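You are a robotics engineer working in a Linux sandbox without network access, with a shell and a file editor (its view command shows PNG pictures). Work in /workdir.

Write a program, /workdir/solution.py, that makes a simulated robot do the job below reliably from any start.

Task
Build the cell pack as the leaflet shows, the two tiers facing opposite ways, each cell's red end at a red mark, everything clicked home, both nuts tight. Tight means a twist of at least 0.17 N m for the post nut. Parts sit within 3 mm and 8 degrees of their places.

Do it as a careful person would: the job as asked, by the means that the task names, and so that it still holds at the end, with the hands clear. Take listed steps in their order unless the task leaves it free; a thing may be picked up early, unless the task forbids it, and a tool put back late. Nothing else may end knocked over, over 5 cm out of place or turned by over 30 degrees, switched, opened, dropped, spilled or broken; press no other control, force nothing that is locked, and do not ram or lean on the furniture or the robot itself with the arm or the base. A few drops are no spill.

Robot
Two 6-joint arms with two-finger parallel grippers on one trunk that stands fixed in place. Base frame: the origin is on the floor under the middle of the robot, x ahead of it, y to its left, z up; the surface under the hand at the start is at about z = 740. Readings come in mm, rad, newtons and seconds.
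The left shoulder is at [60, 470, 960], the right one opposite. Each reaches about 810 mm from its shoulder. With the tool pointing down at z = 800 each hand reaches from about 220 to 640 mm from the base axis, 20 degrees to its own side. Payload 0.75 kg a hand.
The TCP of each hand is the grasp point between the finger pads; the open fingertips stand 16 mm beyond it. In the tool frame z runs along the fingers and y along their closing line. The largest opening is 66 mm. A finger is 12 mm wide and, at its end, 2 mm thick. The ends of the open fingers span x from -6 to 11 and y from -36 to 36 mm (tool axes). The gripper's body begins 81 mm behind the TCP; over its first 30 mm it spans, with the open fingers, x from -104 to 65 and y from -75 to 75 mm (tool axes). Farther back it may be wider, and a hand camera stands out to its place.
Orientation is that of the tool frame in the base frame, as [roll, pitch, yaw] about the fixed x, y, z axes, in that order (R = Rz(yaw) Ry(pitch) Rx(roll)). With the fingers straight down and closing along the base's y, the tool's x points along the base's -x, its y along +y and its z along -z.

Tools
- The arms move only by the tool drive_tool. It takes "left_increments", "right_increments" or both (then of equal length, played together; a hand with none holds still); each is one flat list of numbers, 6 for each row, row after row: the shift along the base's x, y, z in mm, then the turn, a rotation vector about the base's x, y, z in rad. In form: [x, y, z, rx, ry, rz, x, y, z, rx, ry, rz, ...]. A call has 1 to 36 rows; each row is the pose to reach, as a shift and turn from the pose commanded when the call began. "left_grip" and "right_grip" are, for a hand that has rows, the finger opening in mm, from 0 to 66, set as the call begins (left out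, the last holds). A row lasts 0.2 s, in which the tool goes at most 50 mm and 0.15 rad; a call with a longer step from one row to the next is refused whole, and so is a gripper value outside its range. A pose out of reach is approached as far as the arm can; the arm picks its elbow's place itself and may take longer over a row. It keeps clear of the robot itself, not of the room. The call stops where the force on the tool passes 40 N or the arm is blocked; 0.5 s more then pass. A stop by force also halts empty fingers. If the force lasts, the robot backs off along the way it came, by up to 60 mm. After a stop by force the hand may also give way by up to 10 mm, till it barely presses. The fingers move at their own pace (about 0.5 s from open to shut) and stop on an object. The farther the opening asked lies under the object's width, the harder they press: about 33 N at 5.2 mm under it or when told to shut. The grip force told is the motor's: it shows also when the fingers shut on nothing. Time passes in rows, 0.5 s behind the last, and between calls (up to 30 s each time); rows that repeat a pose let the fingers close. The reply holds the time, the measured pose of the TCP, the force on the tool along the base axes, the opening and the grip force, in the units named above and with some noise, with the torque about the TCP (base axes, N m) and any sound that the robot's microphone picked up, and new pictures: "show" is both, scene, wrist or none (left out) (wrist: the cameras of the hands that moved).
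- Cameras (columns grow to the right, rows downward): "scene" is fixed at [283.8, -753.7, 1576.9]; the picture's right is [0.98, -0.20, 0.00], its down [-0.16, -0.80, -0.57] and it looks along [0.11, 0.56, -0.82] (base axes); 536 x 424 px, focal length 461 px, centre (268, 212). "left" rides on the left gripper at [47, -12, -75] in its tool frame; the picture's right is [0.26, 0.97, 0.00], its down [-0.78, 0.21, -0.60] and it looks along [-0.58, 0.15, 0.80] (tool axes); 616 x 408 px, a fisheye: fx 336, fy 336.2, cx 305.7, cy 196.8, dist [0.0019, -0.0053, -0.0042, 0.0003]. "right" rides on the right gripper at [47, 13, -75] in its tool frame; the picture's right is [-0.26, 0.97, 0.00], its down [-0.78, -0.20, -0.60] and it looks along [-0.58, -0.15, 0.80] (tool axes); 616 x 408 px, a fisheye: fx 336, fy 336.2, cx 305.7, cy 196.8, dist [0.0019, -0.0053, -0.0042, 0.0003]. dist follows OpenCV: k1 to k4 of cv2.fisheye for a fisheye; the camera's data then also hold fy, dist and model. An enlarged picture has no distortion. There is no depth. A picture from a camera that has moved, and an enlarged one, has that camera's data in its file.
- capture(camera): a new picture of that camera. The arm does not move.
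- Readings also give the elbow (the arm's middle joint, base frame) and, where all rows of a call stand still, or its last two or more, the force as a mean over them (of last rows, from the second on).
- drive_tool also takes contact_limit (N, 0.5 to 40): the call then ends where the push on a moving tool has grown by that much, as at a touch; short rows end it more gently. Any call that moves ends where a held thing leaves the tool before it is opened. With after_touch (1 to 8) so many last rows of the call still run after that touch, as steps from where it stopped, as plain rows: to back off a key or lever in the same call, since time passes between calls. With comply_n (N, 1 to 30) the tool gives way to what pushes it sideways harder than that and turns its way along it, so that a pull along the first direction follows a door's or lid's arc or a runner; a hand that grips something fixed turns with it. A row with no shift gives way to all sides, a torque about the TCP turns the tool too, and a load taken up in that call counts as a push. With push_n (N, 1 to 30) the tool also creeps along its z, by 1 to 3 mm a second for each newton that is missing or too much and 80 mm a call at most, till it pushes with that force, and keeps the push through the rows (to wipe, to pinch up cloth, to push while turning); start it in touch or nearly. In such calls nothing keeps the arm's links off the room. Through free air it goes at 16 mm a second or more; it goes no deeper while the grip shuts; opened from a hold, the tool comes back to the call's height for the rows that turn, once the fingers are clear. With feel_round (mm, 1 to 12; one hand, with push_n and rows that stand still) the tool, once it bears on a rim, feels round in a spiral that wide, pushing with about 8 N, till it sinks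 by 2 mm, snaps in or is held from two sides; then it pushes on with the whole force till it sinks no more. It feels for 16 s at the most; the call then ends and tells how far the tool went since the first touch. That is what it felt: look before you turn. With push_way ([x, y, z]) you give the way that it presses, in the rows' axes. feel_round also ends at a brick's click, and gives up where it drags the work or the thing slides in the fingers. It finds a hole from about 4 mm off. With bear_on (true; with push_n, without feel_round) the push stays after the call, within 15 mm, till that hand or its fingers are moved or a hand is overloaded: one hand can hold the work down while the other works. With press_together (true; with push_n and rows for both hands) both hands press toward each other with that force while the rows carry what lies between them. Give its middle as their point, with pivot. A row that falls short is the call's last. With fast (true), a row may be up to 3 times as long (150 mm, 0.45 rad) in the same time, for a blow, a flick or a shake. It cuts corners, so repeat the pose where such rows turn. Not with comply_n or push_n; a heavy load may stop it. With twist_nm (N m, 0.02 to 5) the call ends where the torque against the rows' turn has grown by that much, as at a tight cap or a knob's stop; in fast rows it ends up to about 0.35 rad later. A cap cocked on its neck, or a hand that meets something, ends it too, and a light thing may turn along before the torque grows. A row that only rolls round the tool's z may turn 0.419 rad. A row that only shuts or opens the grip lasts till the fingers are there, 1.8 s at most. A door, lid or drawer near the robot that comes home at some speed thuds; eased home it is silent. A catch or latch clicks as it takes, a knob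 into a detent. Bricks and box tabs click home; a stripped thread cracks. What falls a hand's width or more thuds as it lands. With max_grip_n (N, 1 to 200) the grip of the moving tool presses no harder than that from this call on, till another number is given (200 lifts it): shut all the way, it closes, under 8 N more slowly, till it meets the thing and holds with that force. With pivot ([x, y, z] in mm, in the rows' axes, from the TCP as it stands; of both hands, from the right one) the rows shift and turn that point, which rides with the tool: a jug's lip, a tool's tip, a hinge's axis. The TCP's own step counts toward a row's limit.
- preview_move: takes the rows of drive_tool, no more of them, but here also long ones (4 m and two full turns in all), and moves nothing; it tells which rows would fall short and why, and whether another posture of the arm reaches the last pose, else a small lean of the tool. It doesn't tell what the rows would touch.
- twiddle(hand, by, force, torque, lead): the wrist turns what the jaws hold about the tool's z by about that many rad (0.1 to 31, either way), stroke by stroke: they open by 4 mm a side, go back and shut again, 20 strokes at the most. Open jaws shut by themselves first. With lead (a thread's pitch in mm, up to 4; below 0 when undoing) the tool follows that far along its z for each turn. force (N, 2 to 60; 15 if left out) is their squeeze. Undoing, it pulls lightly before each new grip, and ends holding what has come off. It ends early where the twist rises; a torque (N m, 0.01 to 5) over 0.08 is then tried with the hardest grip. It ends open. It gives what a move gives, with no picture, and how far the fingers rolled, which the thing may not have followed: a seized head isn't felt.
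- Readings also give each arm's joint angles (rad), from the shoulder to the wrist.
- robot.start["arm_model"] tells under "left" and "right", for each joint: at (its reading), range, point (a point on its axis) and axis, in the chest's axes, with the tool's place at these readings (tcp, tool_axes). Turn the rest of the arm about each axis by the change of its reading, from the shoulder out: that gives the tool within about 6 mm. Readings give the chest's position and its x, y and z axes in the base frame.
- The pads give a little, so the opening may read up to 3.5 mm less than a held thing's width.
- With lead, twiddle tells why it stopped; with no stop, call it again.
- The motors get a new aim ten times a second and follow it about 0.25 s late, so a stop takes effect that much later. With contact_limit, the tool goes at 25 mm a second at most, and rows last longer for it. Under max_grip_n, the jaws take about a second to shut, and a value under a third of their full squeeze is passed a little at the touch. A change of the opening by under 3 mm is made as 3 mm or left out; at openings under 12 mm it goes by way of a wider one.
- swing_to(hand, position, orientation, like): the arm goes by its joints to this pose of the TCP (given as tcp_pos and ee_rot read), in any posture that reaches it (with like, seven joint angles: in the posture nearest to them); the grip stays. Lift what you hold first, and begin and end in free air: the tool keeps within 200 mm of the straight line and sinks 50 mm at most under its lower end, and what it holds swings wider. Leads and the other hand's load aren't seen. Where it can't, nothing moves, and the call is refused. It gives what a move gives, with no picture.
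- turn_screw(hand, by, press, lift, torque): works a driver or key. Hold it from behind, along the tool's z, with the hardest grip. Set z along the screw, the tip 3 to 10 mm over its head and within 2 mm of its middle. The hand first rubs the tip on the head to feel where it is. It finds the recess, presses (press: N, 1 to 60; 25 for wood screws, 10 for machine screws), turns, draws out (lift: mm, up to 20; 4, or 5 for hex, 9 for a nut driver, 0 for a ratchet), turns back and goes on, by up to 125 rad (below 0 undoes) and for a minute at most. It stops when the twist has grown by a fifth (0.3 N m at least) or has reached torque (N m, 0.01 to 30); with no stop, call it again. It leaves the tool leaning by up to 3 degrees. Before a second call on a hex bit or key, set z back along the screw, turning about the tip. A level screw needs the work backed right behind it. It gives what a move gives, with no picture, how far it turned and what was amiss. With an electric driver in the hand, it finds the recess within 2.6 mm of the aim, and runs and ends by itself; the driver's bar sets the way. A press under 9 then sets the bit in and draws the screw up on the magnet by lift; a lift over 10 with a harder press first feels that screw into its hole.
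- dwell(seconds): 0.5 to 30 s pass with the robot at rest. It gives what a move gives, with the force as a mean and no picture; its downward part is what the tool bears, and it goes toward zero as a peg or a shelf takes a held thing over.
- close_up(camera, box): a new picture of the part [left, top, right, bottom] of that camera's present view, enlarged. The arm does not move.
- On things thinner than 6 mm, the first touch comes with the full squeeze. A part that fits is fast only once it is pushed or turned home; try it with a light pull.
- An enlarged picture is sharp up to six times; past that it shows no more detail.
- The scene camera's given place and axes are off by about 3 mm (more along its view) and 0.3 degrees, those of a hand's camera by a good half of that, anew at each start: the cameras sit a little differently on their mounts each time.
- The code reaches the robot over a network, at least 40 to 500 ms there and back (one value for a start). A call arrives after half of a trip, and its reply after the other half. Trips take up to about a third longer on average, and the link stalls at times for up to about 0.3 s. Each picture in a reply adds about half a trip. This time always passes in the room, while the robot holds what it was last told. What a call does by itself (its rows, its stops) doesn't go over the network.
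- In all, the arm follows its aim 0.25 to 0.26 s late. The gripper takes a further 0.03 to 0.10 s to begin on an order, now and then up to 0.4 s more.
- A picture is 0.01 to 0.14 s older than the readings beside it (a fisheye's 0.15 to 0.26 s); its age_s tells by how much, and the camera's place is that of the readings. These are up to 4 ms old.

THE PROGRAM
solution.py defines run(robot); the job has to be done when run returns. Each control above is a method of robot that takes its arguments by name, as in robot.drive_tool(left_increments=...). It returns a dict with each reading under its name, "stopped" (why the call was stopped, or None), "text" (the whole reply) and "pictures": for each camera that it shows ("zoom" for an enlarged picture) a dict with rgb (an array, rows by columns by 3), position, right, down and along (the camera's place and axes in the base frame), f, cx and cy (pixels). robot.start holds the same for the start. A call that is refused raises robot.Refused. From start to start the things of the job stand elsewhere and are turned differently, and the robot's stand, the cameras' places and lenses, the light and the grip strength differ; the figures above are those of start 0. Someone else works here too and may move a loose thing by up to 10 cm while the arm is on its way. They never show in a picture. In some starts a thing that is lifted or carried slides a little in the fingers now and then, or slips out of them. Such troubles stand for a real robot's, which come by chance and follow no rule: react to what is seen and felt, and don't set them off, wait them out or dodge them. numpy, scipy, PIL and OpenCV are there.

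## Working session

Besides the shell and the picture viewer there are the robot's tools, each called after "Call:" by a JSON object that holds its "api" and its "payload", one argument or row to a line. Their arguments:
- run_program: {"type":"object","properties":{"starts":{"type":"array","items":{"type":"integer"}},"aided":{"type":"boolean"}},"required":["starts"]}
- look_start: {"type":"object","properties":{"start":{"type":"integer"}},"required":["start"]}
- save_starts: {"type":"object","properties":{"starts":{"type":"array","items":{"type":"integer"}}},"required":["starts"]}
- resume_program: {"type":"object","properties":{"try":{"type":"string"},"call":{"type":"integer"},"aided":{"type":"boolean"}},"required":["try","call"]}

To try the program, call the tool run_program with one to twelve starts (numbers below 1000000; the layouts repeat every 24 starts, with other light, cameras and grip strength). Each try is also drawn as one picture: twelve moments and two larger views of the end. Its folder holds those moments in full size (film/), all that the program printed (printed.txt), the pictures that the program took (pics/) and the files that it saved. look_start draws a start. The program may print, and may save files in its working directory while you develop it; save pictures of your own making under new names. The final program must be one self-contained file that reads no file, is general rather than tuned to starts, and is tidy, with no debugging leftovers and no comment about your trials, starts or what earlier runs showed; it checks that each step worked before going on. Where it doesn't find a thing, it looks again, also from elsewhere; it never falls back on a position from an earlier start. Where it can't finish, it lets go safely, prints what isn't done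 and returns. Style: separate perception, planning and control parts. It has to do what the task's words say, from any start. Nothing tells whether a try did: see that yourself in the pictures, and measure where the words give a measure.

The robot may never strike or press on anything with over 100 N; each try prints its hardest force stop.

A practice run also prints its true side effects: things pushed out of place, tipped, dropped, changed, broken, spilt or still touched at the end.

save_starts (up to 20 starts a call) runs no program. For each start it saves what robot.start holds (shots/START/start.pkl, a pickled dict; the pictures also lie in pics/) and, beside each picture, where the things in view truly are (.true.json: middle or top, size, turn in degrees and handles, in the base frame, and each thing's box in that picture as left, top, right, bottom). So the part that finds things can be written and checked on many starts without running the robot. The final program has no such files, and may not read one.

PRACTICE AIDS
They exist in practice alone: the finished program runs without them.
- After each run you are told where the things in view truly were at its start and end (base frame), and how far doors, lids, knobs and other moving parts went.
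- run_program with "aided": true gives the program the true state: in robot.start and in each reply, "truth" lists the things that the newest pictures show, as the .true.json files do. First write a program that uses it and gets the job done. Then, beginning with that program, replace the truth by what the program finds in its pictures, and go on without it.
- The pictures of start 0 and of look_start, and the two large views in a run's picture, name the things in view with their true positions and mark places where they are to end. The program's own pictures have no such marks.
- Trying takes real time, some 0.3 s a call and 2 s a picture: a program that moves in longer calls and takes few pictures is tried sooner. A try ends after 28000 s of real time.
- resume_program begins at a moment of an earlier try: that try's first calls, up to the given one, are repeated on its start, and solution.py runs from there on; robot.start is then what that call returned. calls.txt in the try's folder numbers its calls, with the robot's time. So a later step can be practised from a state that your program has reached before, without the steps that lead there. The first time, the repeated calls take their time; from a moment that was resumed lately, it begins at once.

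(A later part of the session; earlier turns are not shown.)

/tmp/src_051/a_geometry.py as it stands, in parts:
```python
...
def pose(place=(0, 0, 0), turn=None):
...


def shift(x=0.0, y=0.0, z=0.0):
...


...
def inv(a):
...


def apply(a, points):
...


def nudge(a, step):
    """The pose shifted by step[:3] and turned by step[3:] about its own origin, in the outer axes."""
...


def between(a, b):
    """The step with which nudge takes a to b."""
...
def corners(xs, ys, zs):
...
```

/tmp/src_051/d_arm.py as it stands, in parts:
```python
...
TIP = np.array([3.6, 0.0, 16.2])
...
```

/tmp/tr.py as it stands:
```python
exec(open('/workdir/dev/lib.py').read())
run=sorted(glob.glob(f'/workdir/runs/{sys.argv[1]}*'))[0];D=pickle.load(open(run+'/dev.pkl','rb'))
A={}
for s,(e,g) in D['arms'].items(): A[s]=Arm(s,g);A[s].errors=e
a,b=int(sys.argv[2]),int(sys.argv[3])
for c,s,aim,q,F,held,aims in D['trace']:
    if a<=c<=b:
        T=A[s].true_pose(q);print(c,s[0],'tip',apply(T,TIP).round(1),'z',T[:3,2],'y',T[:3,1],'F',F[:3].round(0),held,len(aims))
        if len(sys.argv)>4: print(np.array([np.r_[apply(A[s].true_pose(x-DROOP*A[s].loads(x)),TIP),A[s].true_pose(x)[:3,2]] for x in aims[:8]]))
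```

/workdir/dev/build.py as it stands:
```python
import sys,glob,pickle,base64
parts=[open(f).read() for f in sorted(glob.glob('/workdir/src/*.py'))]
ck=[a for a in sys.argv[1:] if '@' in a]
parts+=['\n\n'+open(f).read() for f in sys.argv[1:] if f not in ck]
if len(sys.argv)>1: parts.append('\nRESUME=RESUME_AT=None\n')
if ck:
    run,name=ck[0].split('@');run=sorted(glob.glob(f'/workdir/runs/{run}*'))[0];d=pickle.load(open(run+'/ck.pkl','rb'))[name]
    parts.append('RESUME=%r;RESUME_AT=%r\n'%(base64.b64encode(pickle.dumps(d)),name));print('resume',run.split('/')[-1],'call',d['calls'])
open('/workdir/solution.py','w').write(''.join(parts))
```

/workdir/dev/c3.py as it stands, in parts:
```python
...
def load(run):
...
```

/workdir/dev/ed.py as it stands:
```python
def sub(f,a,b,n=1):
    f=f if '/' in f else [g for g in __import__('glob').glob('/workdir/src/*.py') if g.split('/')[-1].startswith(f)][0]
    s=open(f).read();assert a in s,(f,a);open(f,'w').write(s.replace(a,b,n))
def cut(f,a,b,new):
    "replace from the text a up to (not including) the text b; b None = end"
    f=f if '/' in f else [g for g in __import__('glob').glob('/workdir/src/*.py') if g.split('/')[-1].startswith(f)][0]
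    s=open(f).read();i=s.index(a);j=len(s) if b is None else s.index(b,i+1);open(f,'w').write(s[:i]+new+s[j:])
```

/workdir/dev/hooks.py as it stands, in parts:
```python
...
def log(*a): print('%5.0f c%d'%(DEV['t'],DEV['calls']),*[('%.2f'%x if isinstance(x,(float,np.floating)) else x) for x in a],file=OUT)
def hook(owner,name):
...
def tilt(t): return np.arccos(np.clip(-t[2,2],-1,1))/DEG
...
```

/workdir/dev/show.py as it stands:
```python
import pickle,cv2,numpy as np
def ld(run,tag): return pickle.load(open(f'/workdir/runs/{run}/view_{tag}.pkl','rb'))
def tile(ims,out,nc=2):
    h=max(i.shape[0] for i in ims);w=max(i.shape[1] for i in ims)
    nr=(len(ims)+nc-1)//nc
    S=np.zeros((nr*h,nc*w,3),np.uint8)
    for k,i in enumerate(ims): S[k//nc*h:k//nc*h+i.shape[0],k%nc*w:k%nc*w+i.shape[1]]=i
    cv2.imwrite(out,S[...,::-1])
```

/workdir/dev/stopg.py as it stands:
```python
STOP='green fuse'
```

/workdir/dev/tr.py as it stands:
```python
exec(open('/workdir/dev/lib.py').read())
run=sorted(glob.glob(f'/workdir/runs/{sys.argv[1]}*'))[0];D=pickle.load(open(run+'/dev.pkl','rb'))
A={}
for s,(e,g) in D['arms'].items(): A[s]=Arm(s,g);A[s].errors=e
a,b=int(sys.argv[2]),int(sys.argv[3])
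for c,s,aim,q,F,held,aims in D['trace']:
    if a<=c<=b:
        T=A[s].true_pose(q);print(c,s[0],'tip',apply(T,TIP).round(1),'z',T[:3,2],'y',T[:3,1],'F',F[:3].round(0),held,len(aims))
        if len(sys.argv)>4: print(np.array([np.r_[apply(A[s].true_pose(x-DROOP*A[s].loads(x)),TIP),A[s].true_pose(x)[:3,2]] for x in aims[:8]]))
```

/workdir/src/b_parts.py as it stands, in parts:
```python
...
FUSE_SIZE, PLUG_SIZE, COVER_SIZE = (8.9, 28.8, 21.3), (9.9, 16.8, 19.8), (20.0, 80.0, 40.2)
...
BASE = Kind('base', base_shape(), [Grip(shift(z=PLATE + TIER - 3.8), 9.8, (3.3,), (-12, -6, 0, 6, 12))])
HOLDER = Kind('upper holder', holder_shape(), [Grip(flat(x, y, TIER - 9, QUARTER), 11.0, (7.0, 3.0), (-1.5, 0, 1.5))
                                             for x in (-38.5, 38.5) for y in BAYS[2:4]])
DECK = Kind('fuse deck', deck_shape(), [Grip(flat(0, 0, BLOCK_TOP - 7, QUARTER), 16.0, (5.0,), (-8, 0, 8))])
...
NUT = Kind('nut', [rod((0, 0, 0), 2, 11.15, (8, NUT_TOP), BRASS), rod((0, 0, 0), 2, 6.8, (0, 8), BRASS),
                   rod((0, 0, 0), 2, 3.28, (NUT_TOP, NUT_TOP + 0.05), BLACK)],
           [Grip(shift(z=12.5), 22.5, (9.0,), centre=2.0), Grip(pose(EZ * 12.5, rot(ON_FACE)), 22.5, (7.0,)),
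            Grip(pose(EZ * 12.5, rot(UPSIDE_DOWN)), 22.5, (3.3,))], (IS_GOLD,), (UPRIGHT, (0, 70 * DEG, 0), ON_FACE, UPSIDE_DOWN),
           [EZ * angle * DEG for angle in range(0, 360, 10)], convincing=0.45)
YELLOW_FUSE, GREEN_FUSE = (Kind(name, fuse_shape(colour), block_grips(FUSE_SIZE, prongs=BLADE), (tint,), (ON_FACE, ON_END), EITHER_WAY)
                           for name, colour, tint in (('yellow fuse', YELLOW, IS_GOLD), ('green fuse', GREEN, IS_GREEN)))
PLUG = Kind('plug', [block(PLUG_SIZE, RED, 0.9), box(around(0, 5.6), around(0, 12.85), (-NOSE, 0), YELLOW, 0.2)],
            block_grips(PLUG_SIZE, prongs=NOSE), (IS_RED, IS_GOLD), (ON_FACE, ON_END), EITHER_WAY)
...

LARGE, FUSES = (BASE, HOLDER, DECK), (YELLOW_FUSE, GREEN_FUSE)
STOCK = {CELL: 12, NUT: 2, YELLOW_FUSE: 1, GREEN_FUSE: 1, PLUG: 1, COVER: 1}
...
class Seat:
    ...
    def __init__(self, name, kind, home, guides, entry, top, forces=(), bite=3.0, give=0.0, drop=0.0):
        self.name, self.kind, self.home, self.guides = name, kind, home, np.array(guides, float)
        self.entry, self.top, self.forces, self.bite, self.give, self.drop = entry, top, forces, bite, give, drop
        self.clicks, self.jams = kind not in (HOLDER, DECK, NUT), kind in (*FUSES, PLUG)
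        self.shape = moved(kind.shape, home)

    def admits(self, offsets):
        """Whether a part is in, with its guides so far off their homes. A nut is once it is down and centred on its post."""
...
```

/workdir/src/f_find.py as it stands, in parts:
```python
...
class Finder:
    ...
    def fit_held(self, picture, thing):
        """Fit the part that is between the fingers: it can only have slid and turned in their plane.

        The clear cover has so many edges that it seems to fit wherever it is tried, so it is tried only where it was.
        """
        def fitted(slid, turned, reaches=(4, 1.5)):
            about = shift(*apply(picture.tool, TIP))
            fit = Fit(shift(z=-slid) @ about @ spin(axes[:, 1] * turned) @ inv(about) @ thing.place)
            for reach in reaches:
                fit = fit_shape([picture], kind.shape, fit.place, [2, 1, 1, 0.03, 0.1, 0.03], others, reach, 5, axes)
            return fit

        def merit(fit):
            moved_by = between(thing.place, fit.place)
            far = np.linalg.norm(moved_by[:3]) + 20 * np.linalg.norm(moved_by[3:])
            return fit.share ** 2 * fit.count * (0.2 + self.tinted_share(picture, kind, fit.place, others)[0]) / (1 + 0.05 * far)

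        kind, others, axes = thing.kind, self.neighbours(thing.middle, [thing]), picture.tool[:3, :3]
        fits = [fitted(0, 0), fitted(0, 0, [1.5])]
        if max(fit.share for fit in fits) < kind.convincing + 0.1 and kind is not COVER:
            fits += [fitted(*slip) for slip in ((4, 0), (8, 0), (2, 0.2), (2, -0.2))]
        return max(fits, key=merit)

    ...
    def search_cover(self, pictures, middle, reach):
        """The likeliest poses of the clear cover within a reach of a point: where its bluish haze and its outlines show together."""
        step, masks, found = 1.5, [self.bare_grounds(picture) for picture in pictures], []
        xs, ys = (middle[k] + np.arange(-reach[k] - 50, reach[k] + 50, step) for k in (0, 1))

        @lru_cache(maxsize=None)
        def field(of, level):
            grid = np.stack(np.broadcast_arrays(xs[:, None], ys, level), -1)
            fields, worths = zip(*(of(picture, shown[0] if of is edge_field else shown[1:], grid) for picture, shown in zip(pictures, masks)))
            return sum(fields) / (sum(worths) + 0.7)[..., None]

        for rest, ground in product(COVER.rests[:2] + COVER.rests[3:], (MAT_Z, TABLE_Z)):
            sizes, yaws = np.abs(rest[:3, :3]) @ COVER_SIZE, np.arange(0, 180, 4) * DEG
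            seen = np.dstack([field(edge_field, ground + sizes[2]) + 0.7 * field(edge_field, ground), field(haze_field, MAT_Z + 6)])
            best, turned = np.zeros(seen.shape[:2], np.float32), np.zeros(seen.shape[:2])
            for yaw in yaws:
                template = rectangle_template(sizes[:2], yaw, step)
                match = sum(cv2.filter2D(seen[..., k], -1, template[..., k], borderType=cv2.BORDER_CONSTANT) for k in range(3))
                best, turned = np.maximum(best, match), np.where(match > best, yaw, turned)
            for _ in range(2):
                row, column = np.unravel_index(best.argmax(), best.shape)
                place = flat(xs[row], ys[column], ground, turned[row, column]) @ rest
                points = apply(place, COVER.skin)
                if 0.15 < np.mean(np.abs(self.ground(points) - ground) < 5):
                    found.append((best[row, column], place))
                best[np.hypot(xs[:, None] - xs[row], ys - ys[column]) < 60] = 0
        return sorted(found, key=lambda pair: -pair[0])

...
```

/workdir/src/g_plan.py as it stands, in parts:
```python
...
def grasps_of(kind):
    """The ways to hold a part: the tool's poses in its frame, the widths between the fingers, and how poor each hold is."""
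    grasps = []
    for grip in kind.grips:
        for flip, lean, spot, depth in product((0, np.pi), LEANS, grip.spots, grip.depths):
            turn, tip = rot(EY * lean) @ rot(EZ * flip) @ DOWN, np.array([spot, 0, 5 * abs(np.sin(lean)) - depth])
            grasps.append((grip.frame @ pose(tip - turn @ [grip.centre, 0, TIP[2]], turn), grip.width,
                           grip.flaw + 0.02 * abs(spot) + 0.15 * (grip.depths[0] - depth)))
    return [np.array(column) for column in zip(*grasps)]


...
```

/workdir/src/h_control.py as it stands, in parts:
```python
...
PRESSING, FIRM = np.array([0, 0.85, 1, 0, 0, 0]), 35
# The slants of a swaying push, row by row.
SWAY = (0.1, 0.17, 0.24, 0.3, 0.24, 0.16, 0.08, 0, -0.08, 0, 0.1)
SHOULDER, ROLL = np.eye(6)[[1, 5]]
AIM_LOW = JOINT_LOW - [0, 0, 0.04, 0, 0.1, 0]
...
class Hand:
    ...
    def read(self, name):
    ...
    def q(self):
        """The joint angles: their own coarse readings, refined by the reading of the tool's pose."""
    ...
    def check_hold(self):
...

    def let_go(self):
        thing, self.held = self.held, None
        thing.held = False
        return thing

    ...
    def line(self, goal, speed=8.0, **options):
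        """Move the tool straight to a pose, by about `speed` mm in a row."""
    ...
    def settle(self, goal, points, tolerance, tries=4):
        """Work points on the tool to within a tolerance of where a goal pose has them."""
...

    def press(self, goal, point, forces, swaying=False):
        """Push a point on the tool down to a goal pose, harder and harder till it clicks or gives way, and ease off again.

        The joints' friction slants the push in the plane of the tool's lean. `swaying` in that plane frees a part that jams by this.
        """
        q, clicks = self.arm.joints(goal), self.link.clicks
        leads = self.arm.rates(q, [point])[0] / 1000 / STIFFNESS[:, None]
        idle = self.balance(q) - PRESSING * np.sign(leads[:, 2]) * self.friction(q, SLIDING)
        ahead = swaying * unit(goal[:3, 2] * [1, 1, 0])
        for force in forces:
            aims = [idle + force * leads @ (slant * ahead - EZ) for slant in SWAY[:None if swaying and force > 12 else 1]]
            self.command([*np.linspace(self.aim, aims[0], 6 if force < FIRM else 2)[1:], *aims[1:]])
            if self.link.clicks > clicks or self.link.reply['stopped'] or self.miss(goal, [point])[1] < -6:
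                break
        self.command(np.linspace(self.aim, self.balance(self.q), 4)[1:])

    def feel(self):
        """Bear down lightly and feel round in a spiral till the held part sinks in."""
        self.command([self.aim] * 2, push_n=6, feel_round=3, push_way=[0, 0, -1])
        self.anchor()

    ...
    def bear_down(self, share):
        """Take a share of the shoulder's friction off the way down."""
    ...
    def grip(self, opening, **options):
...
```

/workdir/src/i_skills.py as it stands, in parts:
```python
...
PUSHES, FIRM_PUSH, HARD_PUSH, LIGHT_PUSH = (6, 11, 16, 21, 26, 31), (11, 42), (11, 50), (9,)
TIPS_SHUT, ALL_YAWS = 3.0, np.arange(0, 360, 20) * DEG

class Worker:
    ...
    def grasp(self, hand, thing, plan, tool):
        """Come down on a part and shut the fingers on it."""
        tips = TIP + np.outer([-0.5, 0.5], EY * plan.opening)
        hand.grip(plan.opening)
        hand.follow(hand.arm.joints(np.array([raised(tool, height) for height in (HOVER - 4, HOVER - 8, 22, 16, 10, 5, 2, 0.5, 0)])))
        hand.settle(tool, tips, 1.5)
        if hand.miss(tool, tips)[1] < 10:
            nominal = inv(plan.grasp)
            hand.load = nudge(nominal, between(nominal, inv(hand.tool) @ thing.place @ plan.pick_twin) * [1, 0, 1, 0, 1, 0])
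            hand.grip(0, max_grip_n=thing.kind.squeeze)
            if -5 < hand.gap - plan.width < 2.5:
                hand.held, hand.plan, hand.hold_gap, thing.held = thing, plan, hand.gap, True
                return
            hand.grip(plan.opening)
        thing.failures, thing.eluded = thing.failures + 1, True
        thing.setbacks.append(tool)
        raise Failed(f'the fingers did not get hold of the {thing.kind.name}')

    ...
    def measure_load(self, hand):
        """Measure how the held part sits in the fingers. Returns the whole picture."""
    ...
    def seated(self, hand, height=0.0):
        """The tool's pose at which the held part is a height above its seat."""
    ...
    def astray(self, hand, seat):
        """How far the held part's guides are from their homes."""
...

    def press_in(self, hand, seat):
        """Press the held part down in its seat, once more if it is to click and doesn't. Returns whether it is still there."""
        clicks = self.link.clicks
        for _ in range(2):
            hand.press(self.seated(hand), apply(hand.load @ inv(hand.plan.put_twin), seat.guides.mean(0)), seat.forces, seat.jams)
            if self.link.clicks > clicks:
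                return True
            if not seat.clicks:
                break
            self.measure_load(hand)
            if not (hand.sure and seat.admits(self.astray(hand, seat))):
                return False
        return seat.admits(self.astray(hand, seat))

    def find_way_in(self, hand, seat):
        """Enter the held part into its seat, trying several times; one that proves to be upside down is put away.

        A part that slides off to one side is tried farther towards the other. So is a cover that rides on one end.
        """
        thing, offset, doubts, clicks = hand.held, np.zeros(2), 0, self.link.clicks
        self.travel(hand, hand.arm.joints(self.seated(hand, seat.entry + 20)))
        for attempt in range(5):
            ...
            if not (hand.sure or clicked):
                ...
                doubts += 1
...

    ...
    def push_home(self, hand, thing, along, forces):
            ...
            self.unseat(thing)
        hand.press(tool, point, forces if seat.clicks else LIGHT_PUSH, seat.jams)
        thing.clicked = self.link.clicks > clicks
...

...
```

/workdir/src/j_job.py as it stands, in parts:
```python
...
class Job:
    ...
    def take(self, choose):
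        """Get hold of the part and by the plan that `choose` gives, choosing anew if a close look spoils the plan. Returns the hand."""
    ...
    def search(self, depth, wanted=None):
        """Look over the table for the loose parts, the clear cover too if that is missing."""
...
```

Call:
{"api": "resume_program", "payload": {
  "try": "051_start118",
  "call": 1068
}}

```text
start 118: the program ran to its end; ended at 2104 s after 65 calls; force stops 0; side effects: pack fuse green is still touched; picture: runs/055_start118/film.png
truly, at the start (base frame, mm): pack base middle [520.0, -80.0, 782.0], turned -91.0 degrees; upper cell holder middle [530.0, 190.0, 761.0], turned 89.0 degrees; fuse deck middle [516.0, -350.0, 767.0], turned -91.0 degrees; lithium cell middle [378.0, 99.0, 759.0], turned -91.0 degrees; lithium cell middle [261.0, 140.0, 749.0], turned 137.0 degrees; lithium cell middle [440.0, 146.0, 759.0], turned -127.0 degrees; lithium cell middle [382.0, 165.0, 759.0], turned -177.0 degrees; lithium cell middle [280.0, 271.0, 749.0], turned 134.0 degrees; lithium cell middle [453.0, 246.0, 759.0], turned 159.0 degrees; lithium cell middle [293.0, -250.0, 749.0], turned 9.0 degrees; lithium cell middle [368.0, -289.0, 759.0], turned -91.0 degrees; lithium cell middle [367.0, -327.0, 759.0], turned -91.0 degrees; lithium cell middle [366.0, -365.0, 759.0], turned -91.0 degrees; lithium cell middle [321.0, -468.0, 759.0], turned 66.0 degrees; lithium cell middle [451.0, -583.0, 749.0], turned 90.0 degrees; post nut middle [409.0, -179.0, 758.0], turned -100.0 degrees
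truly, at the end (base frame, mm): pack base middle [476.0, 4.0, 782.0], turned -92.0 degrees; upper cell holder middle [478.0, 4.0, 791.0], turned 88.0 degrees; fuse deck middle [478.0, 3.0, 812.0], turned -92.0 degrees; post nut middle [483.0, 103.0, 816.0], turned 41.0 degrees; post nut middle [475.0, -95.0, 816.0], turned 76.0 degrees; yellow blade fuse middle [479.0, 22.0, 827.0], turned 88.0 degrees; green blade fuse middle [477.0, -16.0, 829.0], turned 88.0 degrees; fuse hood middle [355.0, -178.0, 760.0], turned -91.0 degrees; arming link middle [280.0, -7.0, 745.0], turned -90.0 degrees; cell pack board middle [478.0, -79.0, 751.0], turned -91.0 degrees; cell pack leaflet middle [801.0, -114.0, 873.0], turned -83.0 degrees
leads [[-1.9  -0.28 -0.6  -3.05  0.55  0.03]
 [ 1.73 -0.55 -1.17 -0.74 -5.72  0.32]
 [ 0.   -2.48 -1.44 -3.53  1.04  0.01]] q [ 1.1   0.85  1.25 -1.11  0.95 -1.37]
0 dq[  5.  -9.  12. -34.   2.  29.] fuse 1.00 72 [-0.06  0.56  6.83  0.24 -1.72  0.13] F [-9.6, -15.1, 8.8]
(0, 0, 6, 1) [0.83 0.72 3.64] dq[  1.  -6.   5. -15.  -1.   5.] fuse 1.00 69 [-0.15  0.3   4.47 -0.2  -1.49  0.58] F [-0.8, -0.8, 12.5]
(0, 0, 11, 1) [0.78 0.79 3.03] dq[ -0.  -6.   5. -10.  -5.   1.] fuse 1.00 68 [-0.4   0.28  3.96 -0.17 -1.97  0.48] F [5.1, 10.3, 17.1]
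(0, 0, 16, 1) [0.03 0.47 1.48] dq[ -2.  -7.   8.  -1. -10.  -2.] fuse 1.00 69 [-0.22  0.22  3.23  0.01 -2.53  0.55] F [0.4, -2.6, 21.9]
(0, 0, 16, -1) [-0.17  0.43  1.36] dq[ -3.  -7.   3.  12.  -8. -10.] fuse 1.00 68 [-0.4   0.12  3.49 -0.25 -2.77  0.4 ] F [-0.4, -0.7, 22.6]
(3, 0, 16, -1) [-0.12  0.54  1.21] dq[ -4.  -7.   3.  13. -10.  -9.] fuse 1.00 68 [-0.44  0.1   3.41 -0.19 -2.73  0.41] F [-2.0, -0.5, 20.5]
(6, 0, 16, -1) [0.02 0.53 1.06] dq[-3. -6.  3.  9. -8. -7.] fuse 1.00 67 [-0.43  0.14  3.33 -0.3  -2.68  0.4 ] F [-7.6, -10.6, 19.2]
(0, 0, 16, 1) [0.1  0.51 0.99] dq[-2. -5.  2.  6. -6. -4.] fuse 0.99 68 [-0.06  0.21  2.18  0.3  -2.17  0.67] F [6.0, 10.5, 22.3]
(0, 0, 21, 1) [-0.18  0.57  0.56] dq[ -2.  -6.   5.   6. -10.   0.] fuse 1.00 69 [-0.44  0.08  3.   -0.16 -3.23  0.49] F [3.5, 3.6, 27.4]
(0, 0, 21, -1) [-0.44  0.68  0.3 ] dq[ -4.  -6.   1.  18. -10.  -9.] fuse 0.99 69 [-0.48  0.04  3.01 -0.31 -3.25  0.49] F [-2.4, -11.4, 25.3]
(3, 0, 21, -1) [-0.42  0.76 -0.01] dq[ -4.  -5.  -2.  22. -10. -11.] fuse 0.99 68 [-0.52  0.05  2.94 -0.33 -3.06  0.4 ] F [-2.2, 0.6, 25.9]
(6, 0, 21, -1) [-0.27  0.77 -0.09] dq[ -5.  -5.  -2.  22. -10.  -9.] fuse 0.99 69 [-0.47  0.06  2.95 -0.42 -2.58  0.37] F [-6.2, -6.9, 23.7]
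(0, 0, 21, 1) [-0.22  0.57 -2.25] dq[ -6.  -4.   4.  18. -17.   0.] fuse 0.99 71 [-0.71 -0.14  2.21  0.14 -3.12  0.2 ] F [7.9, 8.8, 24.4]
off fuse 0.99 71 [-0.55 -0.09  1.76  0.31 -2.61  0.29] F [-2.8, -6.4, -0.7]
```

```bash
cd /workdir; cat > dev/pg.py <<'E'
# pg.py RUN... : where the fingertips were on the fuse or plug at each held press
exec(open('/workdir/dev/lib.py').read())
import re
rows=[]
for a in sys.argv[1:]:
  for run in sorted(glob.glob(f'/workdir/runs/{a}*')):
    try: L=open(run+'/log.txt').read().split('\n');D=pickle.load(open(run+'/dev.pkl','rb'))
    except Exception as e: continue
    P=D['pics'];arms={}
    for i,l in enumerate(L):
        m=re.search(r'enter (green fuse|yellow fuse|plug)',l)
        if m and '!!' not in l:
            nx=L[i+1:i+5];p=[x for x in nx if ' press ' in x]
            if not p: continue
            c0=int(l.split()[1][1:]);ok=any('heard' in x for x in nx);tilt=int(re.search(r'tilt(\d+)',p[0])[1]);lev=p[0].split('press')[1].split()[0]
            pic=[q for q in P if q['number']<=c0][-1];T=pic['tool'];pl=min([w[1] for w in pic['world'] if w[0]==m[1]],key=lambda x:np.linalg.norm(x[:3,3]-T[:3,3]))
            G=inv(pl)@T;s=np.sign(G[0,2]);tip=apply(G,TIP)
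            size=PLUG_SIZE if m[1]=='plug' else FUSE_SIZE
            g=corners(np.arange(-size[0]/2,size[0]/2,.2)+.1,[0],np.arange(0,size[2],.2));t=apply(inv(G),g);d=TIP[2]-t[:,2]
            on=(d>0)&(t[:,0]<8.7+.19*d)&(t[:,0]>-1.4-.354*d)
            rows.append((m[1][0]=='p',s*g[on,0].mean() if on.any() else -9,run.split('/')[3][:3]+run.split('/')[3][9:].rjust(3),m[1][0],pic['side'][0],tilt,'ok' if ok else 'NO',lev,'tip %.1f %.1f'%(s*tip[0],tip[2]),'area %.0f'%(on.sum()*.04),'z %.1f'%(g[on,2].mean()),'wy %.2f'%abs(G[1,1])))
    del D
for r in sorted(rows): print('%.1f'%r[1],*r[2:])
E
python3 dev/pg.py 049 050 051 052 2>&1
```

```text
-3.9 051 96 g r 49 NO 11 tip -5.8 14.7 area 6 z 18.8 wy 1.00
-3.7 052118 g r 55 NO 26 tip -5.1 13.3 area 7 z 17.2 wy 1.00
-3.7 051118 g r 54 NO 21 tip -4.9 13.5 area 9 z 17.3 wy 1.00
-3.4 050 83 g l 17 NO 21 tip -6.7 10.7 area 23 z 16.2 wy 1.00
-3.0 052118 g r 68 ok 16 tip -2.1 6.5 area 28 z 8.8 wy 1.00
-3.0 051107 g l 46 NO 21 tip -3.9 11.8 area 26 z 16.3 wy 1.00
-3.0 051116 g l 46 ok 16 tip -3.9 14.1 area 21 z 18.0 wy 1.00
-2.9 051109 g r 47 NO 21 tip -3.6 16.7 area 14 z 19.4 wy 1.00
-2.8 050 89 y r 47 ok 16 tip -3.2 9.2 area 29 z 13.6 wy 1.00
-2.8 050 77 g l 49 NO 21 tip -3.7 15.0 area 19 z 18.5 wy 1.00
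-2.8 051116 y r 55 ok 16 tip -2.7 13.5 area 29 z 17.0 wy 1.00
-2.7 050 78 g r 51 NO 21 tip -3.1 13.7 area 28 z 17.4 wy 1.00
-2.7 050 73 g l 53 ok 16 tip -2.2 9.7 area 36 z 13.5 wy 1.00
-2.7 051100 y l 49 ok 16 tip -2.7 8.9 area 37 z 13.3 wy 1.00
-2.7 050 89 g r 48 ok 16 tip -2.9 13.2 area 31 z 17.1 wy 1.00
-2.6 051111 y r 45 NO 21 tip -2.5 8.9 area 37 z 13.4 wy 1.00
-2.6 050 77 y l 49 ok 16 tip -2.3 10.1 area 42 z 14.5 wy 1.00
-2.5 051117 y l 45 ok 16 tip -2.0 8.6 area 47 z 13.1 wy 1.00
-2.5 050 72 g r 51 ok 21 tip -2.6 14.4 area 30 z 17.8 wy 1.00
-2.4 051109 y r 46 ok 21 tip -2.2 10.9 area 41 z 15.2 wy 1.00
-2.4 050 73 y l 44 ok 16 tip -2.4 9.6 area 47 z 14.8 wy 1.00
-2.4 051103 y l 45 ok 16 tip -2.0 9.3 area 45 z 13.8 wy 1.00
-2.1 051 96 y r 48 ok 16 tip -0.8 5.7 area 71 z 11.0 wy 1.00
-2.1 050 74 y r 46 ok 16 tip -0.9 9.5 area 63 z 14.0 wy 1.00
-2.0 051111 g r 66 ok 16 tip 0.3 11.7 area 61 z 14.0 wy 1.00
-2.0 050 85 y r 52 ok 21 tip -0.2 6.1 area 64 z 9.9 wy 1.00
-1.8 050 81 g r 53 ok 21 tip -0.1 13.4 area 58 z 16.2 wy 1.00
-1.8 050 84 y r 53 ok 16 tip 0.1 10.7 area 67 z 14.3 wy 1.00
-1.8 050 72 y r 50 ok 21 tip 0.1 6.6 area 83 z 11.6 wy 1.00
-1.7 050 81 y l 52 ok 16 tip 0.7 6.0 area 80 z 10.0 wy 1.00
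-1.7 050 78 y l 45 ok 21 tip 0.0 9.9 area 76 z 14.2 wy 1.00
-1.6 051118 y r 45 ok 21 tip 0.1 9.8 area 77 z 14.2 wy 1.00
-1.6 050 84 g r 45 ok 21 tip -0.5 14.0 area 54 z 17.1 wy 1.00
-1.6 050 74 g r 60 ok 16 tip 0.7 14.5 area 61 z 16.5 wy 1.00
-1.6 051 99 y r 46 ok 21 tip 0.1 10.3 area 73 z 14.5 wy 1.00
-1.5 050 83 y r 70 ok 16 tip 1.5 6.4 area 77 z 8.4 wy 1.00
-1.5 051103 g r 46 ok 21 tip -0.0 14.3 area 56 z 17.1 wy 1.00
-1.5 050 87 y r 53 ok 16 tip 0.9 10.0 area 82 z 13.8 wy 1.00
-1.5 050 90 y r 60 ok 16 tip 1.4 10.3 area 82 z 13.4 wy 1.00
-1.4 050 87 g r 69 ok 11 tip 1.7 9.4 area 80 z 11.6 wy 1.00
-1.4 051117 g l 44 ok 21 tip 0.1 14.5 area 56 z 17.2 wy 1.00
-1.3 051107 y r 66 ok 16 tip 1.0 14.1 area 65 z 16.4 wy 1.00
-1.2 051100 g l 68 ok 16 tip 2.0 11.5 area 83 z 13.7 wy 1.00
-1.2 051 99 g l 42 ok 16 tip 0.3 15.2 area 53 z 17.6 wy 1.00
-1.2 051119 y r 68 ok 11 tip 2.2 9.5 area 88 z 11.7 wy 1.00
-1.1 050 90 g l 46 ok 16 tip 0.8 14.1 area 65 z 16.9 wy 1.00
-1.0 051119 g r 70 ok 16 tip 2.6 6.4 area 97 z 9.1 wy 1.00
-3.2 050 73 p r 45 ok 21 tip -3.1 8.9 area 38 z 13.4 wy 1.00
-3.1 051 99 p r 45 ok 21 tip -2.9 8.0 area 39 z 12.5 wy 1.00
-2.9 051103 p l 70 ok 16 tip -1.0 8.5 area 49 z 10.5 wy 1.00
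-2.9 051109 p l 46 ok 21 tip -2.4 7.6 area 49 z 12.2 wy 1.00
-2.8 051100 p r 45 ok 11 tip -2.1 8.7 area 51 z 13.1 wy 1.00
-2.7 050 74 p r 47 ok 11 tip -2.0 9.4 area 52 z 13.7 wy 1.00
-2.4 051107 p r 53 ok 16 tip -0.9 11.6 area 57 z 14.7 wy 1.00
-2.1 050 78 p l 44 NO 21 tip 1.1 17.9 area 25 z 17.8 wy 1.00
-2.0 051117 p r 45 ok 21 tip -0.4 9.6 area 74 z 13.5 wy 1.00
-2.0 050 87 p r 67 ok 6 tip 1.1 9.2 area 78 z 11.4 wy 1.00
-1.9 050 77 p l 60 ok 16 tip 1.1 9.3 area 83 z 12.2 wy 1.00
-1.9 050 90 p r 45 ok 16 tip 0.0 9.3 area 79 z 13.3 wy 1.00
-1.7 051116 p r 45 ok 11 tip 0.3 10.3 area 78 z 14.0 wy 1.00
-1.6 051118 p r 52 ok 11 tip 0.9 10.6 area 81 z 13.8 wy 1.00
-1.6 050 84 p r 69 ok 11 tip 1.9 9.5 area 90 z 11.7 wy 1.00
-1.6 050 83 p r 45 ok 6 tip 0.6 8.7 area 90 z 12.9 wy 1.00
-1.5 051111 p l 69 ok 11 tip 2.2 10.0 area 93 z 12.1 wy 1.00
-1.3 050 89 p r 45 ok 11 tip 1.0 10.6 area 85 z 14.1 wy 1.00
-1.3 050 81 p r 45 ok 21 tip 1.0 10.2 area 86 z 13.9 wy 1.00
-1.1 050 72 p r 61 ok 11 tip 2.5 10.8 area 97 z 13.4 wy 1.00
0.0 051119 p r 46 ok 21 tip -0.0 7.5 area 40 z 11.5 wy 0.00
```

```bash
cd /workdir; cat > /tmp/e2.py <<'E'
exec(open('/workdir/dev/ed.py').read())
old=open('/tmp/src_051/h_control.py').read()
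cut('h','    def press(self','    def feel',old[old.index('    def press(self'):old.index('    def feel')])
cut('h','# The slants of a swaying','SHOULDER, ROLL =','')
sub('b',"        self.clicks, self.jams = kind not in (HOLDER, DECK, NUT), kind in (*FUSES, PLUG)\n","        self.clicks = kind not in (HOLDER, DECK, NUT)\n")
sub('b',"LARGE, FUSES = (BASE, HOLDER, DECK), (YELLOW_FUSE, GREEN_FUSE)","LARGE, FUSES, PRONGED = (BASE, HOLDER, DECK), (YELLOW_FUSE, GREEN_FUSE), (YELLOW_FUSE, GREEN_FUSE, PLUG)")
sub('i',"LIGHT_PUSH, seat.jams)","LIGHT_PUSH)")
sub('g','''@lru_cache(maxsize=None)
def grasps_of''','''def shortfall(grasp):
    """By how much the fingertips stop short of the plane of a part's prongs, with the tool at a pose in that part's frame."""
    return max(-np.sign(grasp[0, 2].round(3)) * apply(grasp, TIP)[0], 0)


@lru_cache(maxsize=None)
def grasps_of''')
sub('g','''            grasps.append((grip.frame @ pose(tip - turn @ [grip.centre, 0, TIP[2]], turn), grip.width,
                           grip.flaw + 0.02 * abs(spot) + 0.15 * (grip.depths[0] - depth)))
''','''            grasp = grip.frame @ pose(tip - turn @ [grip.centre, 0, TIP[2]], turn)
            flaw = grip.flaw + 0.02 * abs(spot) + 0.15 * (grip.depths[0] - depth) + 0.4 * shortfall(grasp) * (kind in PRONGED)
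            grasps.append((grasp, grip.width, flaw))
''')
sub('f',"((4, 0), (8, 0), (2, 0.2), (2, -0.2))","((4, 0), (8, 0), (-5, 0), (2, 0.2), (2, -0.2))")
cut('i','    def press_in(self','    def find_way_in','''    def deepen_hold(self, hand):
        """Take a part that stands on its prongs in its seat anew, over their plane: pushed from behind that, it would jam."""
        place, tool = hand.held.place, hand.tool
        step = apply(place, DEEP_HOLD * [np.sign(place[:3, 0] @ tool[:3, 2]), 1, 1]) - apply(tool, TIP)
        tool = tool @ shift(*step @ tool[:3, :3] * [1, 0, 1])
        hand.bear_down(0)
        thing = hand.let_go()
        hand.grip(hand.plan.width + 3.5)
        hand.line(tool, 3)
        hand.settle(tool, [TIP], 0.8)
        hand.take(thing, hand.load, place)
        hand.check_hold()
        self.measure_load(hand)

    def press_in(self, hand, seat):
        """Press the held part down in its seat, again with a new hold if it is to click and doesn't. Returns whether it is still there."""
        clicks = self.link.clicks
        for attempt in range(3):
            if seat.kind in PRONGED and (attempt or shortfall(inv(hand.load)) > 1.2):
                self.deepen_hold(hand)
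            hand.press(self.seated(hand), apply(hand.load @ inv(hand.plan.put_twin), seat.guides.mean(0)), seat.forces)
            if self.link.clicks > clicks:
                return True
            if seat.clicks:
                self.measure_load(hand)
            there = hand.sure and seat.admits(self.astray(hand, seat))
            if not (there and seat.clicks):
                break
        return there

''')
sub('i','''            nominal = inv(plan.grasp)
            hand.load = nudge(nominal, between(nominal, inv(hand.tool) @ thing.place @ plan.pick_twin) * [1, 0, 1, 0, 1, 0])
            hand.grip(0, max_grip_n=thing.kind.squeeze)
            if -5 < hand.gap - plan.width < 2.5:
                hand.held, hand.plan, hand.hold_gap, thing.held = thing, plan, hand.gap, True
                return
''','''            hand.take(thing, inv(plan.grasp), thing.place @ plan.pick_twin)
            if -5 < hand.gap - plan.width < 2.5:
                hand.plan, hand.hold_gap = plan, hand.gap
                return
            hand.let_go()
''')
sub('h','''    def let_go(self):''','''    def take(self, thing, load, place):
        """Shut the fingers on a thing at a place. They square it up as in the pose `load`, but leave it where it is in their plane."""
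        self.load = nudge(load, between(load, inv(self.tool) @ place) * [1, 0, 1, 0, 1, 0])
        self.grip(0, max_grip_n=thing.kind.squeeze)
        self.held, thing.held = thing, True

    def let_go(self):''')
sub('i',"TIPS_SHUT, ALL_YAWS =","# The point in a fuse or plug to which the fingertips reach to press it home.\nDEEP_HOLD = np.array([0.8, 0, 13.0])\nTIPS_SHUT, ALL_YAWS =")
open('/workdir/dev/hooks.py','a').write('''@hook(Worker,'deepen_hold')
def _(old,self,hand):
    b=apply(inv(hand.load),TIP);old(self,hand);log('  !deepened',b,'->',apply(inv(hand.load),TIP),'gap',hand.gap)
''')
E
python3 /tmp/e2.py; python3 dev/build.py dev/hooks.py dev/x6.py dev/stopg.py 051_start118@'yellow fuse'
```

```text
resume 051_start118 call 1068
```

Call:
{"api": "resume_program", "payload": {
  "try": "051_start118",
  "call": 1068
}}

```text
start 118: the program ran to its end; ended at 2061 s after 41 calls; force stops 0; side effects: none; picture: runs/056_start118/film.png
truly, at the start (base frame, mm): pack base middle [520.0, -80.0, 782.0], turned -91.0 degrees; upper cell holder middle [530.0, 190.0, 761.0], turned 89.0 degrees; fuse deck middle [516.0, -350.0, 767.0], turned -91.0 degrees; lithium cell middle [378.0, 99.0, 759.0], turned -91.0 degrees; lithium cell middle [261.0, 140.0, 749.0], turned 137.0 degrees; lithium cell middle [440.0, 146.0, 759.0], turned -127.0 degrees; lithium cell middle [382.0, 165.0, 759.0], turned -177.0 degrees; lithium cell middle [280.0, 271.0, 749.0], turned 134.0 degrees; lithium cell middle [453.0, 246.0, 759.0], turned 159.0 degrees; lithium cell middle [293.0, -250.0, 749.0], turned 9.0 degrees; lithium cell middle [368.0, -289.0, 759.0], turned -91.0 degrees; lithium cell middle [367.0, -327.0, 759.0], turned -91.0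 degrees; lithium cell middle [366.0, -365.0, 759.0], turned -91.0 degrees; lithium cell middle [321.0, -468.0, 759.0], turned 66.0 degrees; lithium cell middle [451.0, -583.0, 749.0], turned 90.0 degrees; post nut middle [409.0, -179.0, 758.0], turned -100.0 degrees
truly, at the end (base frame, mm): pack base middle [476.0, 4.0, 782.0], turned -92.0 degrees; upper cell holder middle [478.0, 4.0, 791.0], turned 88.0 degrees; fuse deck middle [478.0, 3.0, 812.0], turned -92.0 degrees; post nut middle [483.0, 103.0, 816.0], turned 41.0 degrees; post nut middle [475.0, -95.0, 816.0], turned 76.0 degrees; yellow blade fuse middle [479.0, 22.0, 827.0], turned 88.0 degrees; green blade fuse middle [477.0, -16.0, 827.0], turned 88.0 degrees; fuse hood middle [355.0, -178.0, 760.0], turned -91.0 degrees; arming link middle [280.0, -7.0, 745.0], turned -90.0 degrees; cell pack board middle [478.0, -79.0, 751.0], turned -91.0 degrees; cell pack leaflet middle [801.0, -114.0, 873.0], turned -83.0 degrees
built
```

```bash
cd /workdir; cut -c1-150 runs/056_start118/log.txt | grep -v "pack True"
```

```text
    0 c1068 approach r gree(381 -101 753 y14 e45) cost 6.70 tilts 42 52 w 28.80 34.80 to green fuse
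 2001 c1072   measure green fuse 0.99 214 [-0.02 -0.35  0.31 -0.28 -0.43 -0.26]
 2001 c1072   seen [ 0.44 -0.41  0.09 -4.56 -0.75  0.29] REPLAN
 2001 c1072 approach r gree(381 -101 754 y14 e52) cost 6.29 tilts 38 52 w 28.80 34.80 to green fuse
 2009 c1077   unsteady 2
 2009 c1078   measure green fuse 1.00 228 [-0.12 -0.06  0.12  0.43 -0.31 -0.32]
 2009 c1078   seen [-0.27 -0.23 -0.09  0.    0.05  0.  ] ok
 2015 c1081   grasp miss [ 0.46 -0.33  0.35  0.08  0.22  0.17] gap 27.80 33.00
 2028 c1088   held 0.95 131 [-0.1  -0.33  0.1   0.31 -0.11  0.11]
 2034 c1092   held 0.78 101 [-1.57 -0.68  2.33 -0.14 -0.92 -0.07]
 2042 c1097   align 1.32 -> 0.32 in 4, above 1.2
 2044 c1098   sink 8.18 [-0.71 -0.84 -5.24] F [-5.4, -9.2, 5.6]
 2047 c1101   held 0.90 66 [ 0.71  0.1   0.11 -0.    1.51 -0.07]
 2047 c1101   enter green fuse [0. 0.] [6.47 6.37] aside 1.2 
 2055 c1105   text ['heard: snap']
 2056 c1106   press 21 [-0.16  0.65 -1.93] from [0.92 0.75 6.42] tilt52 [10. 10. 22.]
 2056 c1106   let go green fuse 27.80
 2058 c1107   released gree(479 -19 831 y88 e66) in pack [  0.02 -18.56  69.57   1.02   0.99   0.05] gap 40.30
 2061 c1109 == checkpoint green fuse
```

```bash
cd /workdir; python3 dev/pg.py 056; cat > dev/lab2.py <<'E'
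STOP='green fuse'
_sf=shortfall;shortfall=lambda g:0
for k in PRONGED: grasps_of(k)
shortfall=_sf
E
python3 dev/build.py dev/hooks.py dev/x6.py dev/lab2.py 051_start118@'yellow fuse'
```

```text
-2.3 056118 g r 52 ok 21 tip -0.6 17.9 area 28 z 18.5 wy 1.00
resume 051_start118 call 1068
```

Call:
{"api": "resume_program", "payload": {
  "try": "051_start118",
  "call": 1068
}}

```text
start 118: the program ran to its end; ended at 2064 s after 43 calls; force stops 0; side effects: none; picture: runs/057_start118/film.png
truly, at the start (base frame, mm): pack base middle [520.0, -80.0, 782.0], turned -91.0 degrees; upper cell holder middle [530.0, 190.0, 761.0], turned 89.0 degrees; fuse deck middle [516.0, -350.0, 767.0], turned -91.0 degrees; lithium cell middle [378.0, 99.0, 759.0], turned -91.0 degrees; lithium cell middle [261.0, 140.0, 749.0], turned 137.0 degrees; lithium cell middle [440.0, 146.0, 759.0], turned -127.0 degrees; lithium cell middle [382.0, 165.0, 759.0], turned -177.0 degrees; lithium cell middle [280.0, 271.0, 749.0], turned 134.0 degrees; lithium cell middle [453.0, 246.0, 759.0], turned 159.0 degrees; lithium cell middle [293.0, -250.0, 749.0], turned 9.0 degrees; lithium cell middle [368.0, -289.0, 759.0], turned -91.0 degrees; lithium cell middle [367.0, -327.0, 759.0], turned -91.0 degrees; lithium cell middle [366.0, -365.0, 759.0], turned -91.0 degrees; lithium cell middle [321.0, -468.0, 759.0], turned 66.0 degrees; lithium cell middle [451.0, -583.0, 749.0], turned 90.0 degrees; post nut middle [409.0, -179.0, 758.0], turned -100.0 degrees
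truly, at the end (base frame, mm): pack base middle [476.0, 4.0, 782.0], turned -92.0 degrees; upper cell holder middle [478.0, 4.0, 791.0], turned 88.0 degrees; fuse deck middle [478.0, 3.0, 812.0], turned -92.0 degrees; post nut middle [475.0, -95.0, 816.0], turned 76.0 degrees; yellow blade fuse middle [479.0, 23.0, 827.0], turned 88.0 degrees; green blade fuse middle [477.0, -16.0, 827.0], turned 87.0 degrees; fuse hood middle [355.0, -178.0, 760.0], turned -91.0 degrees; arming link middle [280.0, -7.0, 745.0], turned -90.0 degrees; cell pack board middle [478.0, -79.0, 751.0], turned -91.0 degrees; cell pack leaflet middle [801.0, -114.0, 873.0], turned -83.0 degrees
built
```

```bash
cd /workdir; cut -c1-150 runs/057_start118/log.txt | grep -v "pack True"
```

```text
    0 c1068 approach r gree(381 -101 753 y14 e45) cost 6.06 tilts 42 52 w 28.80 40.80 to green fuse
 2001 c1072   measure green fuse 0.99 232 [-0.11 -0.39  0.22 -0.07 -0.16 -0.19]
 2001 c1072   seen [ 0.18 -0.52  0.12 -4.63 -0.79  0.31] ok
 2009 c1076   grasp miss [-1.84  0.36  1.71  0.11  0.3   0.34] gap 27.80 33.20
 2021 c1083   held 0.95 144 [-0.06 -0.36 -0.11  0.47 -0.06  0.82]
 2027 c1087   held 0.87 67 [-0.    0.    0.06  0.06 -0.13 -0.  ]
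 2033 c1090   align 1.19 -> 0.33 in 2, above 6.4
 2035 c1091   sink 13.37 [ 0.08 -1.91 -8.04] F [-4.3, -7.2, 6.7]
 2038 c1093   press 3 [ 0.87 -0.15  1.92] from [ 0.66 -0.94  3.33] tilt53 [1. 7. 8.]
 2041 c1096   held 0.97 105 [-0.84  0.01  0.01  0.1  -2.13 -0.07]
 2041 c1096   enter green fuse [0. 0.] [7.47 7.52] aside 0.7 
 2043 c1097   let go green fuse 27.80
 2050 c1103   held 0.81 68 [-0.61  0.52  0.06  0.13 -0.87 -0.91]
 2050 c1103   !deepened [ 4.    0.16 10.7 ] -> [-1.44 -0.23 12.94] gap 27.80
 2058 c1107   text ['heard: snap']
 2059 c1108   press 21 [-0.03 -0.04  0.23] from [-0.16  0.12  8.  ] tilt56 [ 6.  5. 25.]
 2059 c1108   let go green fuse 27.80
 2061 c1109   released gree(479 -19 833 y87 e69) in pack [  0.13 -19.22  71.73   0.91   0.78  -0.09] gap 39.70
 2064 c1111 == checkpoint green fuse
```

```bash
cd /workdir; cat > /tmp/e3.py <<'E'
exec(open('/workdir/dev/ed.py').read())
sub('i',"""            if seat.kind in PRONGED and (attempt or shortfall(inv(hand.load)) > 1.2):
""","""            grasp = inv(hand.load)
            if seat.kind in PRONGED and (attempt or shortfall(grasp) > 1.2 or apply(grasp, TIP)[2] > DEEP_HOLD[2] + 3.5):
""")
E
python3 /tmp/e3.py; for s in 107 96 103; do grep -B7 -A7 "does not show clearly" runs/051_start$s/log.txt | cut -c1-140; echo; done
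```

```text
 1544 c878 STOPPED drive_tool stopped in row 1 (left hand): the held thing left the tool; the commanded pose is now the measured one
 1548 c881   pack True [-1.25  0.23 -0.01 -0.24 -0.02  0.65] [510.48   2.54 750.61]
 1548 c882   seated nut 0.70 118 [ 0.16  0.14  0.43 -0.41  0.31  0.  ]
 1553 c885 STOPPED drive_tool stopped in row 1 (left hand): the force on the tool passed its limit at 40 N (the readings are from after the 
 1585 c914   pack False [0. 0. 0. 0. 0. 0.] [510.48   2.54 750.61]
 1585 c914   pack False [0. 0. 0. 0. 0. 0.] [510.48   2.54 750.61]
 1585 c914   pack False [0. 0. 0. 0. 0. 0.] [510.48   2.54 750.61]
 1585 c914 FAILED the pack does not show clearly
 1596 c920   pack False [0. 0. 0. 0. 0. 0.] [510.48   2.54 750.61]
 1596 c920   pack False [0. 0. 0. 0. 0. 0.] [510.48   2.54 750.61]
 1596 c920   pack False [0. 0. 0. 0. 0. 0.] [510.48   2.54 750.61]
 1596 c920 !! relocate base(510 3 759 y1 e0)
 1603 c924   unsteady 2
 1612 c927   pack True [ 0.4  -0.19 -0.67  0.15  0.52  0.13] [526.97  -5.5  750.48]
 1619 c932   pack True [ 0.15  0.02 -0.32 -0.06 -0.07  0.06] [527.13  -5.48 750.16]

 1598 c804   pack True [ 0.22 -0.03  0.4   0.06  0.01 -0.13] [490.66   1.02 750.3 ]
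 1606 c810   align 1.48 -> 0.34 in 6, above 7.8
 1608 c811   sink 14.81 [-2.69  1.5  -9.92] F [-13.9, 11.8, 5.1]
 1609 c813   held 0.78 151 [ 0.37 -0.05  0.42  0.37  0.63  0.22]
 1611 c814   pack False [0. 0. 0. 0. 0. 0.] [490.66   1.02 750.3 ]
 1611 c814   pack False [0. 0. 0. 0. 0. 0.] [490.66   1.02 750.3 ]
 1611 c814   pack False [0. 0. 0. 0. 0. 0.] [490.66   1.02 750.3 ]
 1611 c814 FAILED the pack does not show clearly
 1622 c821   held 0.81 159 [-0.12 -0.06  0.14  0.39 -0.12  0.15]
 1627 c823   sink 9.91 [-0.92  0.95 -3.32] F [-7.2, 6.0, 11.0]
 1628 c824   let go nut 21.90
 1630 c825   released nut(436 158 763 y-0 e26) in pack [-53.94 156.86   0.23   0.37   0.54  -0.29] gap 35.10
 1641 c832   unsteady 2
 1641 c832   pack True [-2.07 -0.07  1.23 -0.2   0.25  0.81] [488.58   0.95 751.53]
 1641 c832 approach l nut(436 156 763 y-0 e28) cost 0.02 tilts 1 0 w 22.50 34.50 to left nut

 1393 c764   sink 3.91 [-0.72  0.76 -3.82] F [-2.6, 1.9, 2.3]
 1393 c764   align 0.29 -> 0.29 in 0, above 4.6
 1395 c765   sink 11.59 [-0.35  0.73 -6.42] F [-12.4, 10.5, 6.6]
 1396 c767   held 0.75 151 [ 0.08 -0.06  0.13  0.49  0.49 -0.15]
 1397 c768   pack False [0. 0. 0. 0. 0. 0.] [493.82   4.54 750.14]
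 1397 c768   pack False [0. 0. 0. 0. 0. 0.] [493.82   4.54 750.14]
 1397 c768   pack False [0. 0. 0. 0. 0. 0.] [493.82   4.54 750.14]
 1397 c768 FAILED the pack does not show clearly
 1407 c775   held 0.76 145 [-0.05 -0.12 -0.12  0.36 -0.36  0.09]
 1412 c777   sink 10.05 [-0.49  0.47 -3.3 ] F [-1.6, 0.5, 11.1]
 1413 c778   let go nut 22.70
 1414 c779   released nut(473 156 763 y0 e28) in pack [-21.53 151.53   0.67   0.04  -0.06   0.4 ] gap 34.60
 1424 c785   pack True [ 0.31 -0.62  0.79 -0.08 -0.2   0.19] [494.13   3.92 750.93]
 1424 c785 approach l nut(472 155 763 y0 e22) cost 0.04 tilts 2 0 w 22.50 34.50 to left nut
 1430 c789   measure nut 0.66 166 [-0.2  -0.08  0.38 -0.28  0.37  0.81]
```

```bash
cd /workdir; python3 dev/vv.py 051_start96:804,814 051_start103:768 051_start107:881,914,920; python3 dev/tr.py 051_start107 882 914 | cut -c1-170
```

```text
884 l tip [518.2 120.9 822. ] z [ 0.01  0.03 -1.  ] y [-0.34  0.94  0.02] F [17.  0.  6.] None 1
885 l tip [518.2 121.4 822.2] z [ 0.01  0.03 -1.  ] y [-0.34  0.94  0.03] F [ 2. -1.  4.] None 1
886 l tip [518.8 120.8 820.2] z [ 0.01  0.03 -1.  ] y [-0.34  0.94  0.02] F [12. -9.  0.] None 1
907 l tip [525.2 118.  862.3] z [-0.03 -0.02 -1.  ] y [ 0.92  0.4  -0.04] F [-8.  5. -6.] None 3
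908 l tip [512.5 100.6 857.6] z [-0.03 -0.02 -1.  ] y [ 1.    0.01 -0.03] F [ 24. -17.   0.] None 6
910 l tip [513.3  99.9 880.8] z [-0.02 -0.03 -1.  ] y [ 1.    0.01 -0.02] F [ 17. -12.  -2.] None 4
912 l tip [508.7 103.7 846. ] z [-0.  0. -1.] y [ 1. -0. -0.] F [ 22. -17.  -1.] None 4
914 l tip [508.8 103.6 845.8] z [ 0.  0. -1.] y [ 1. -0.  0.] F [ 5. -5.  0.] None 1
```

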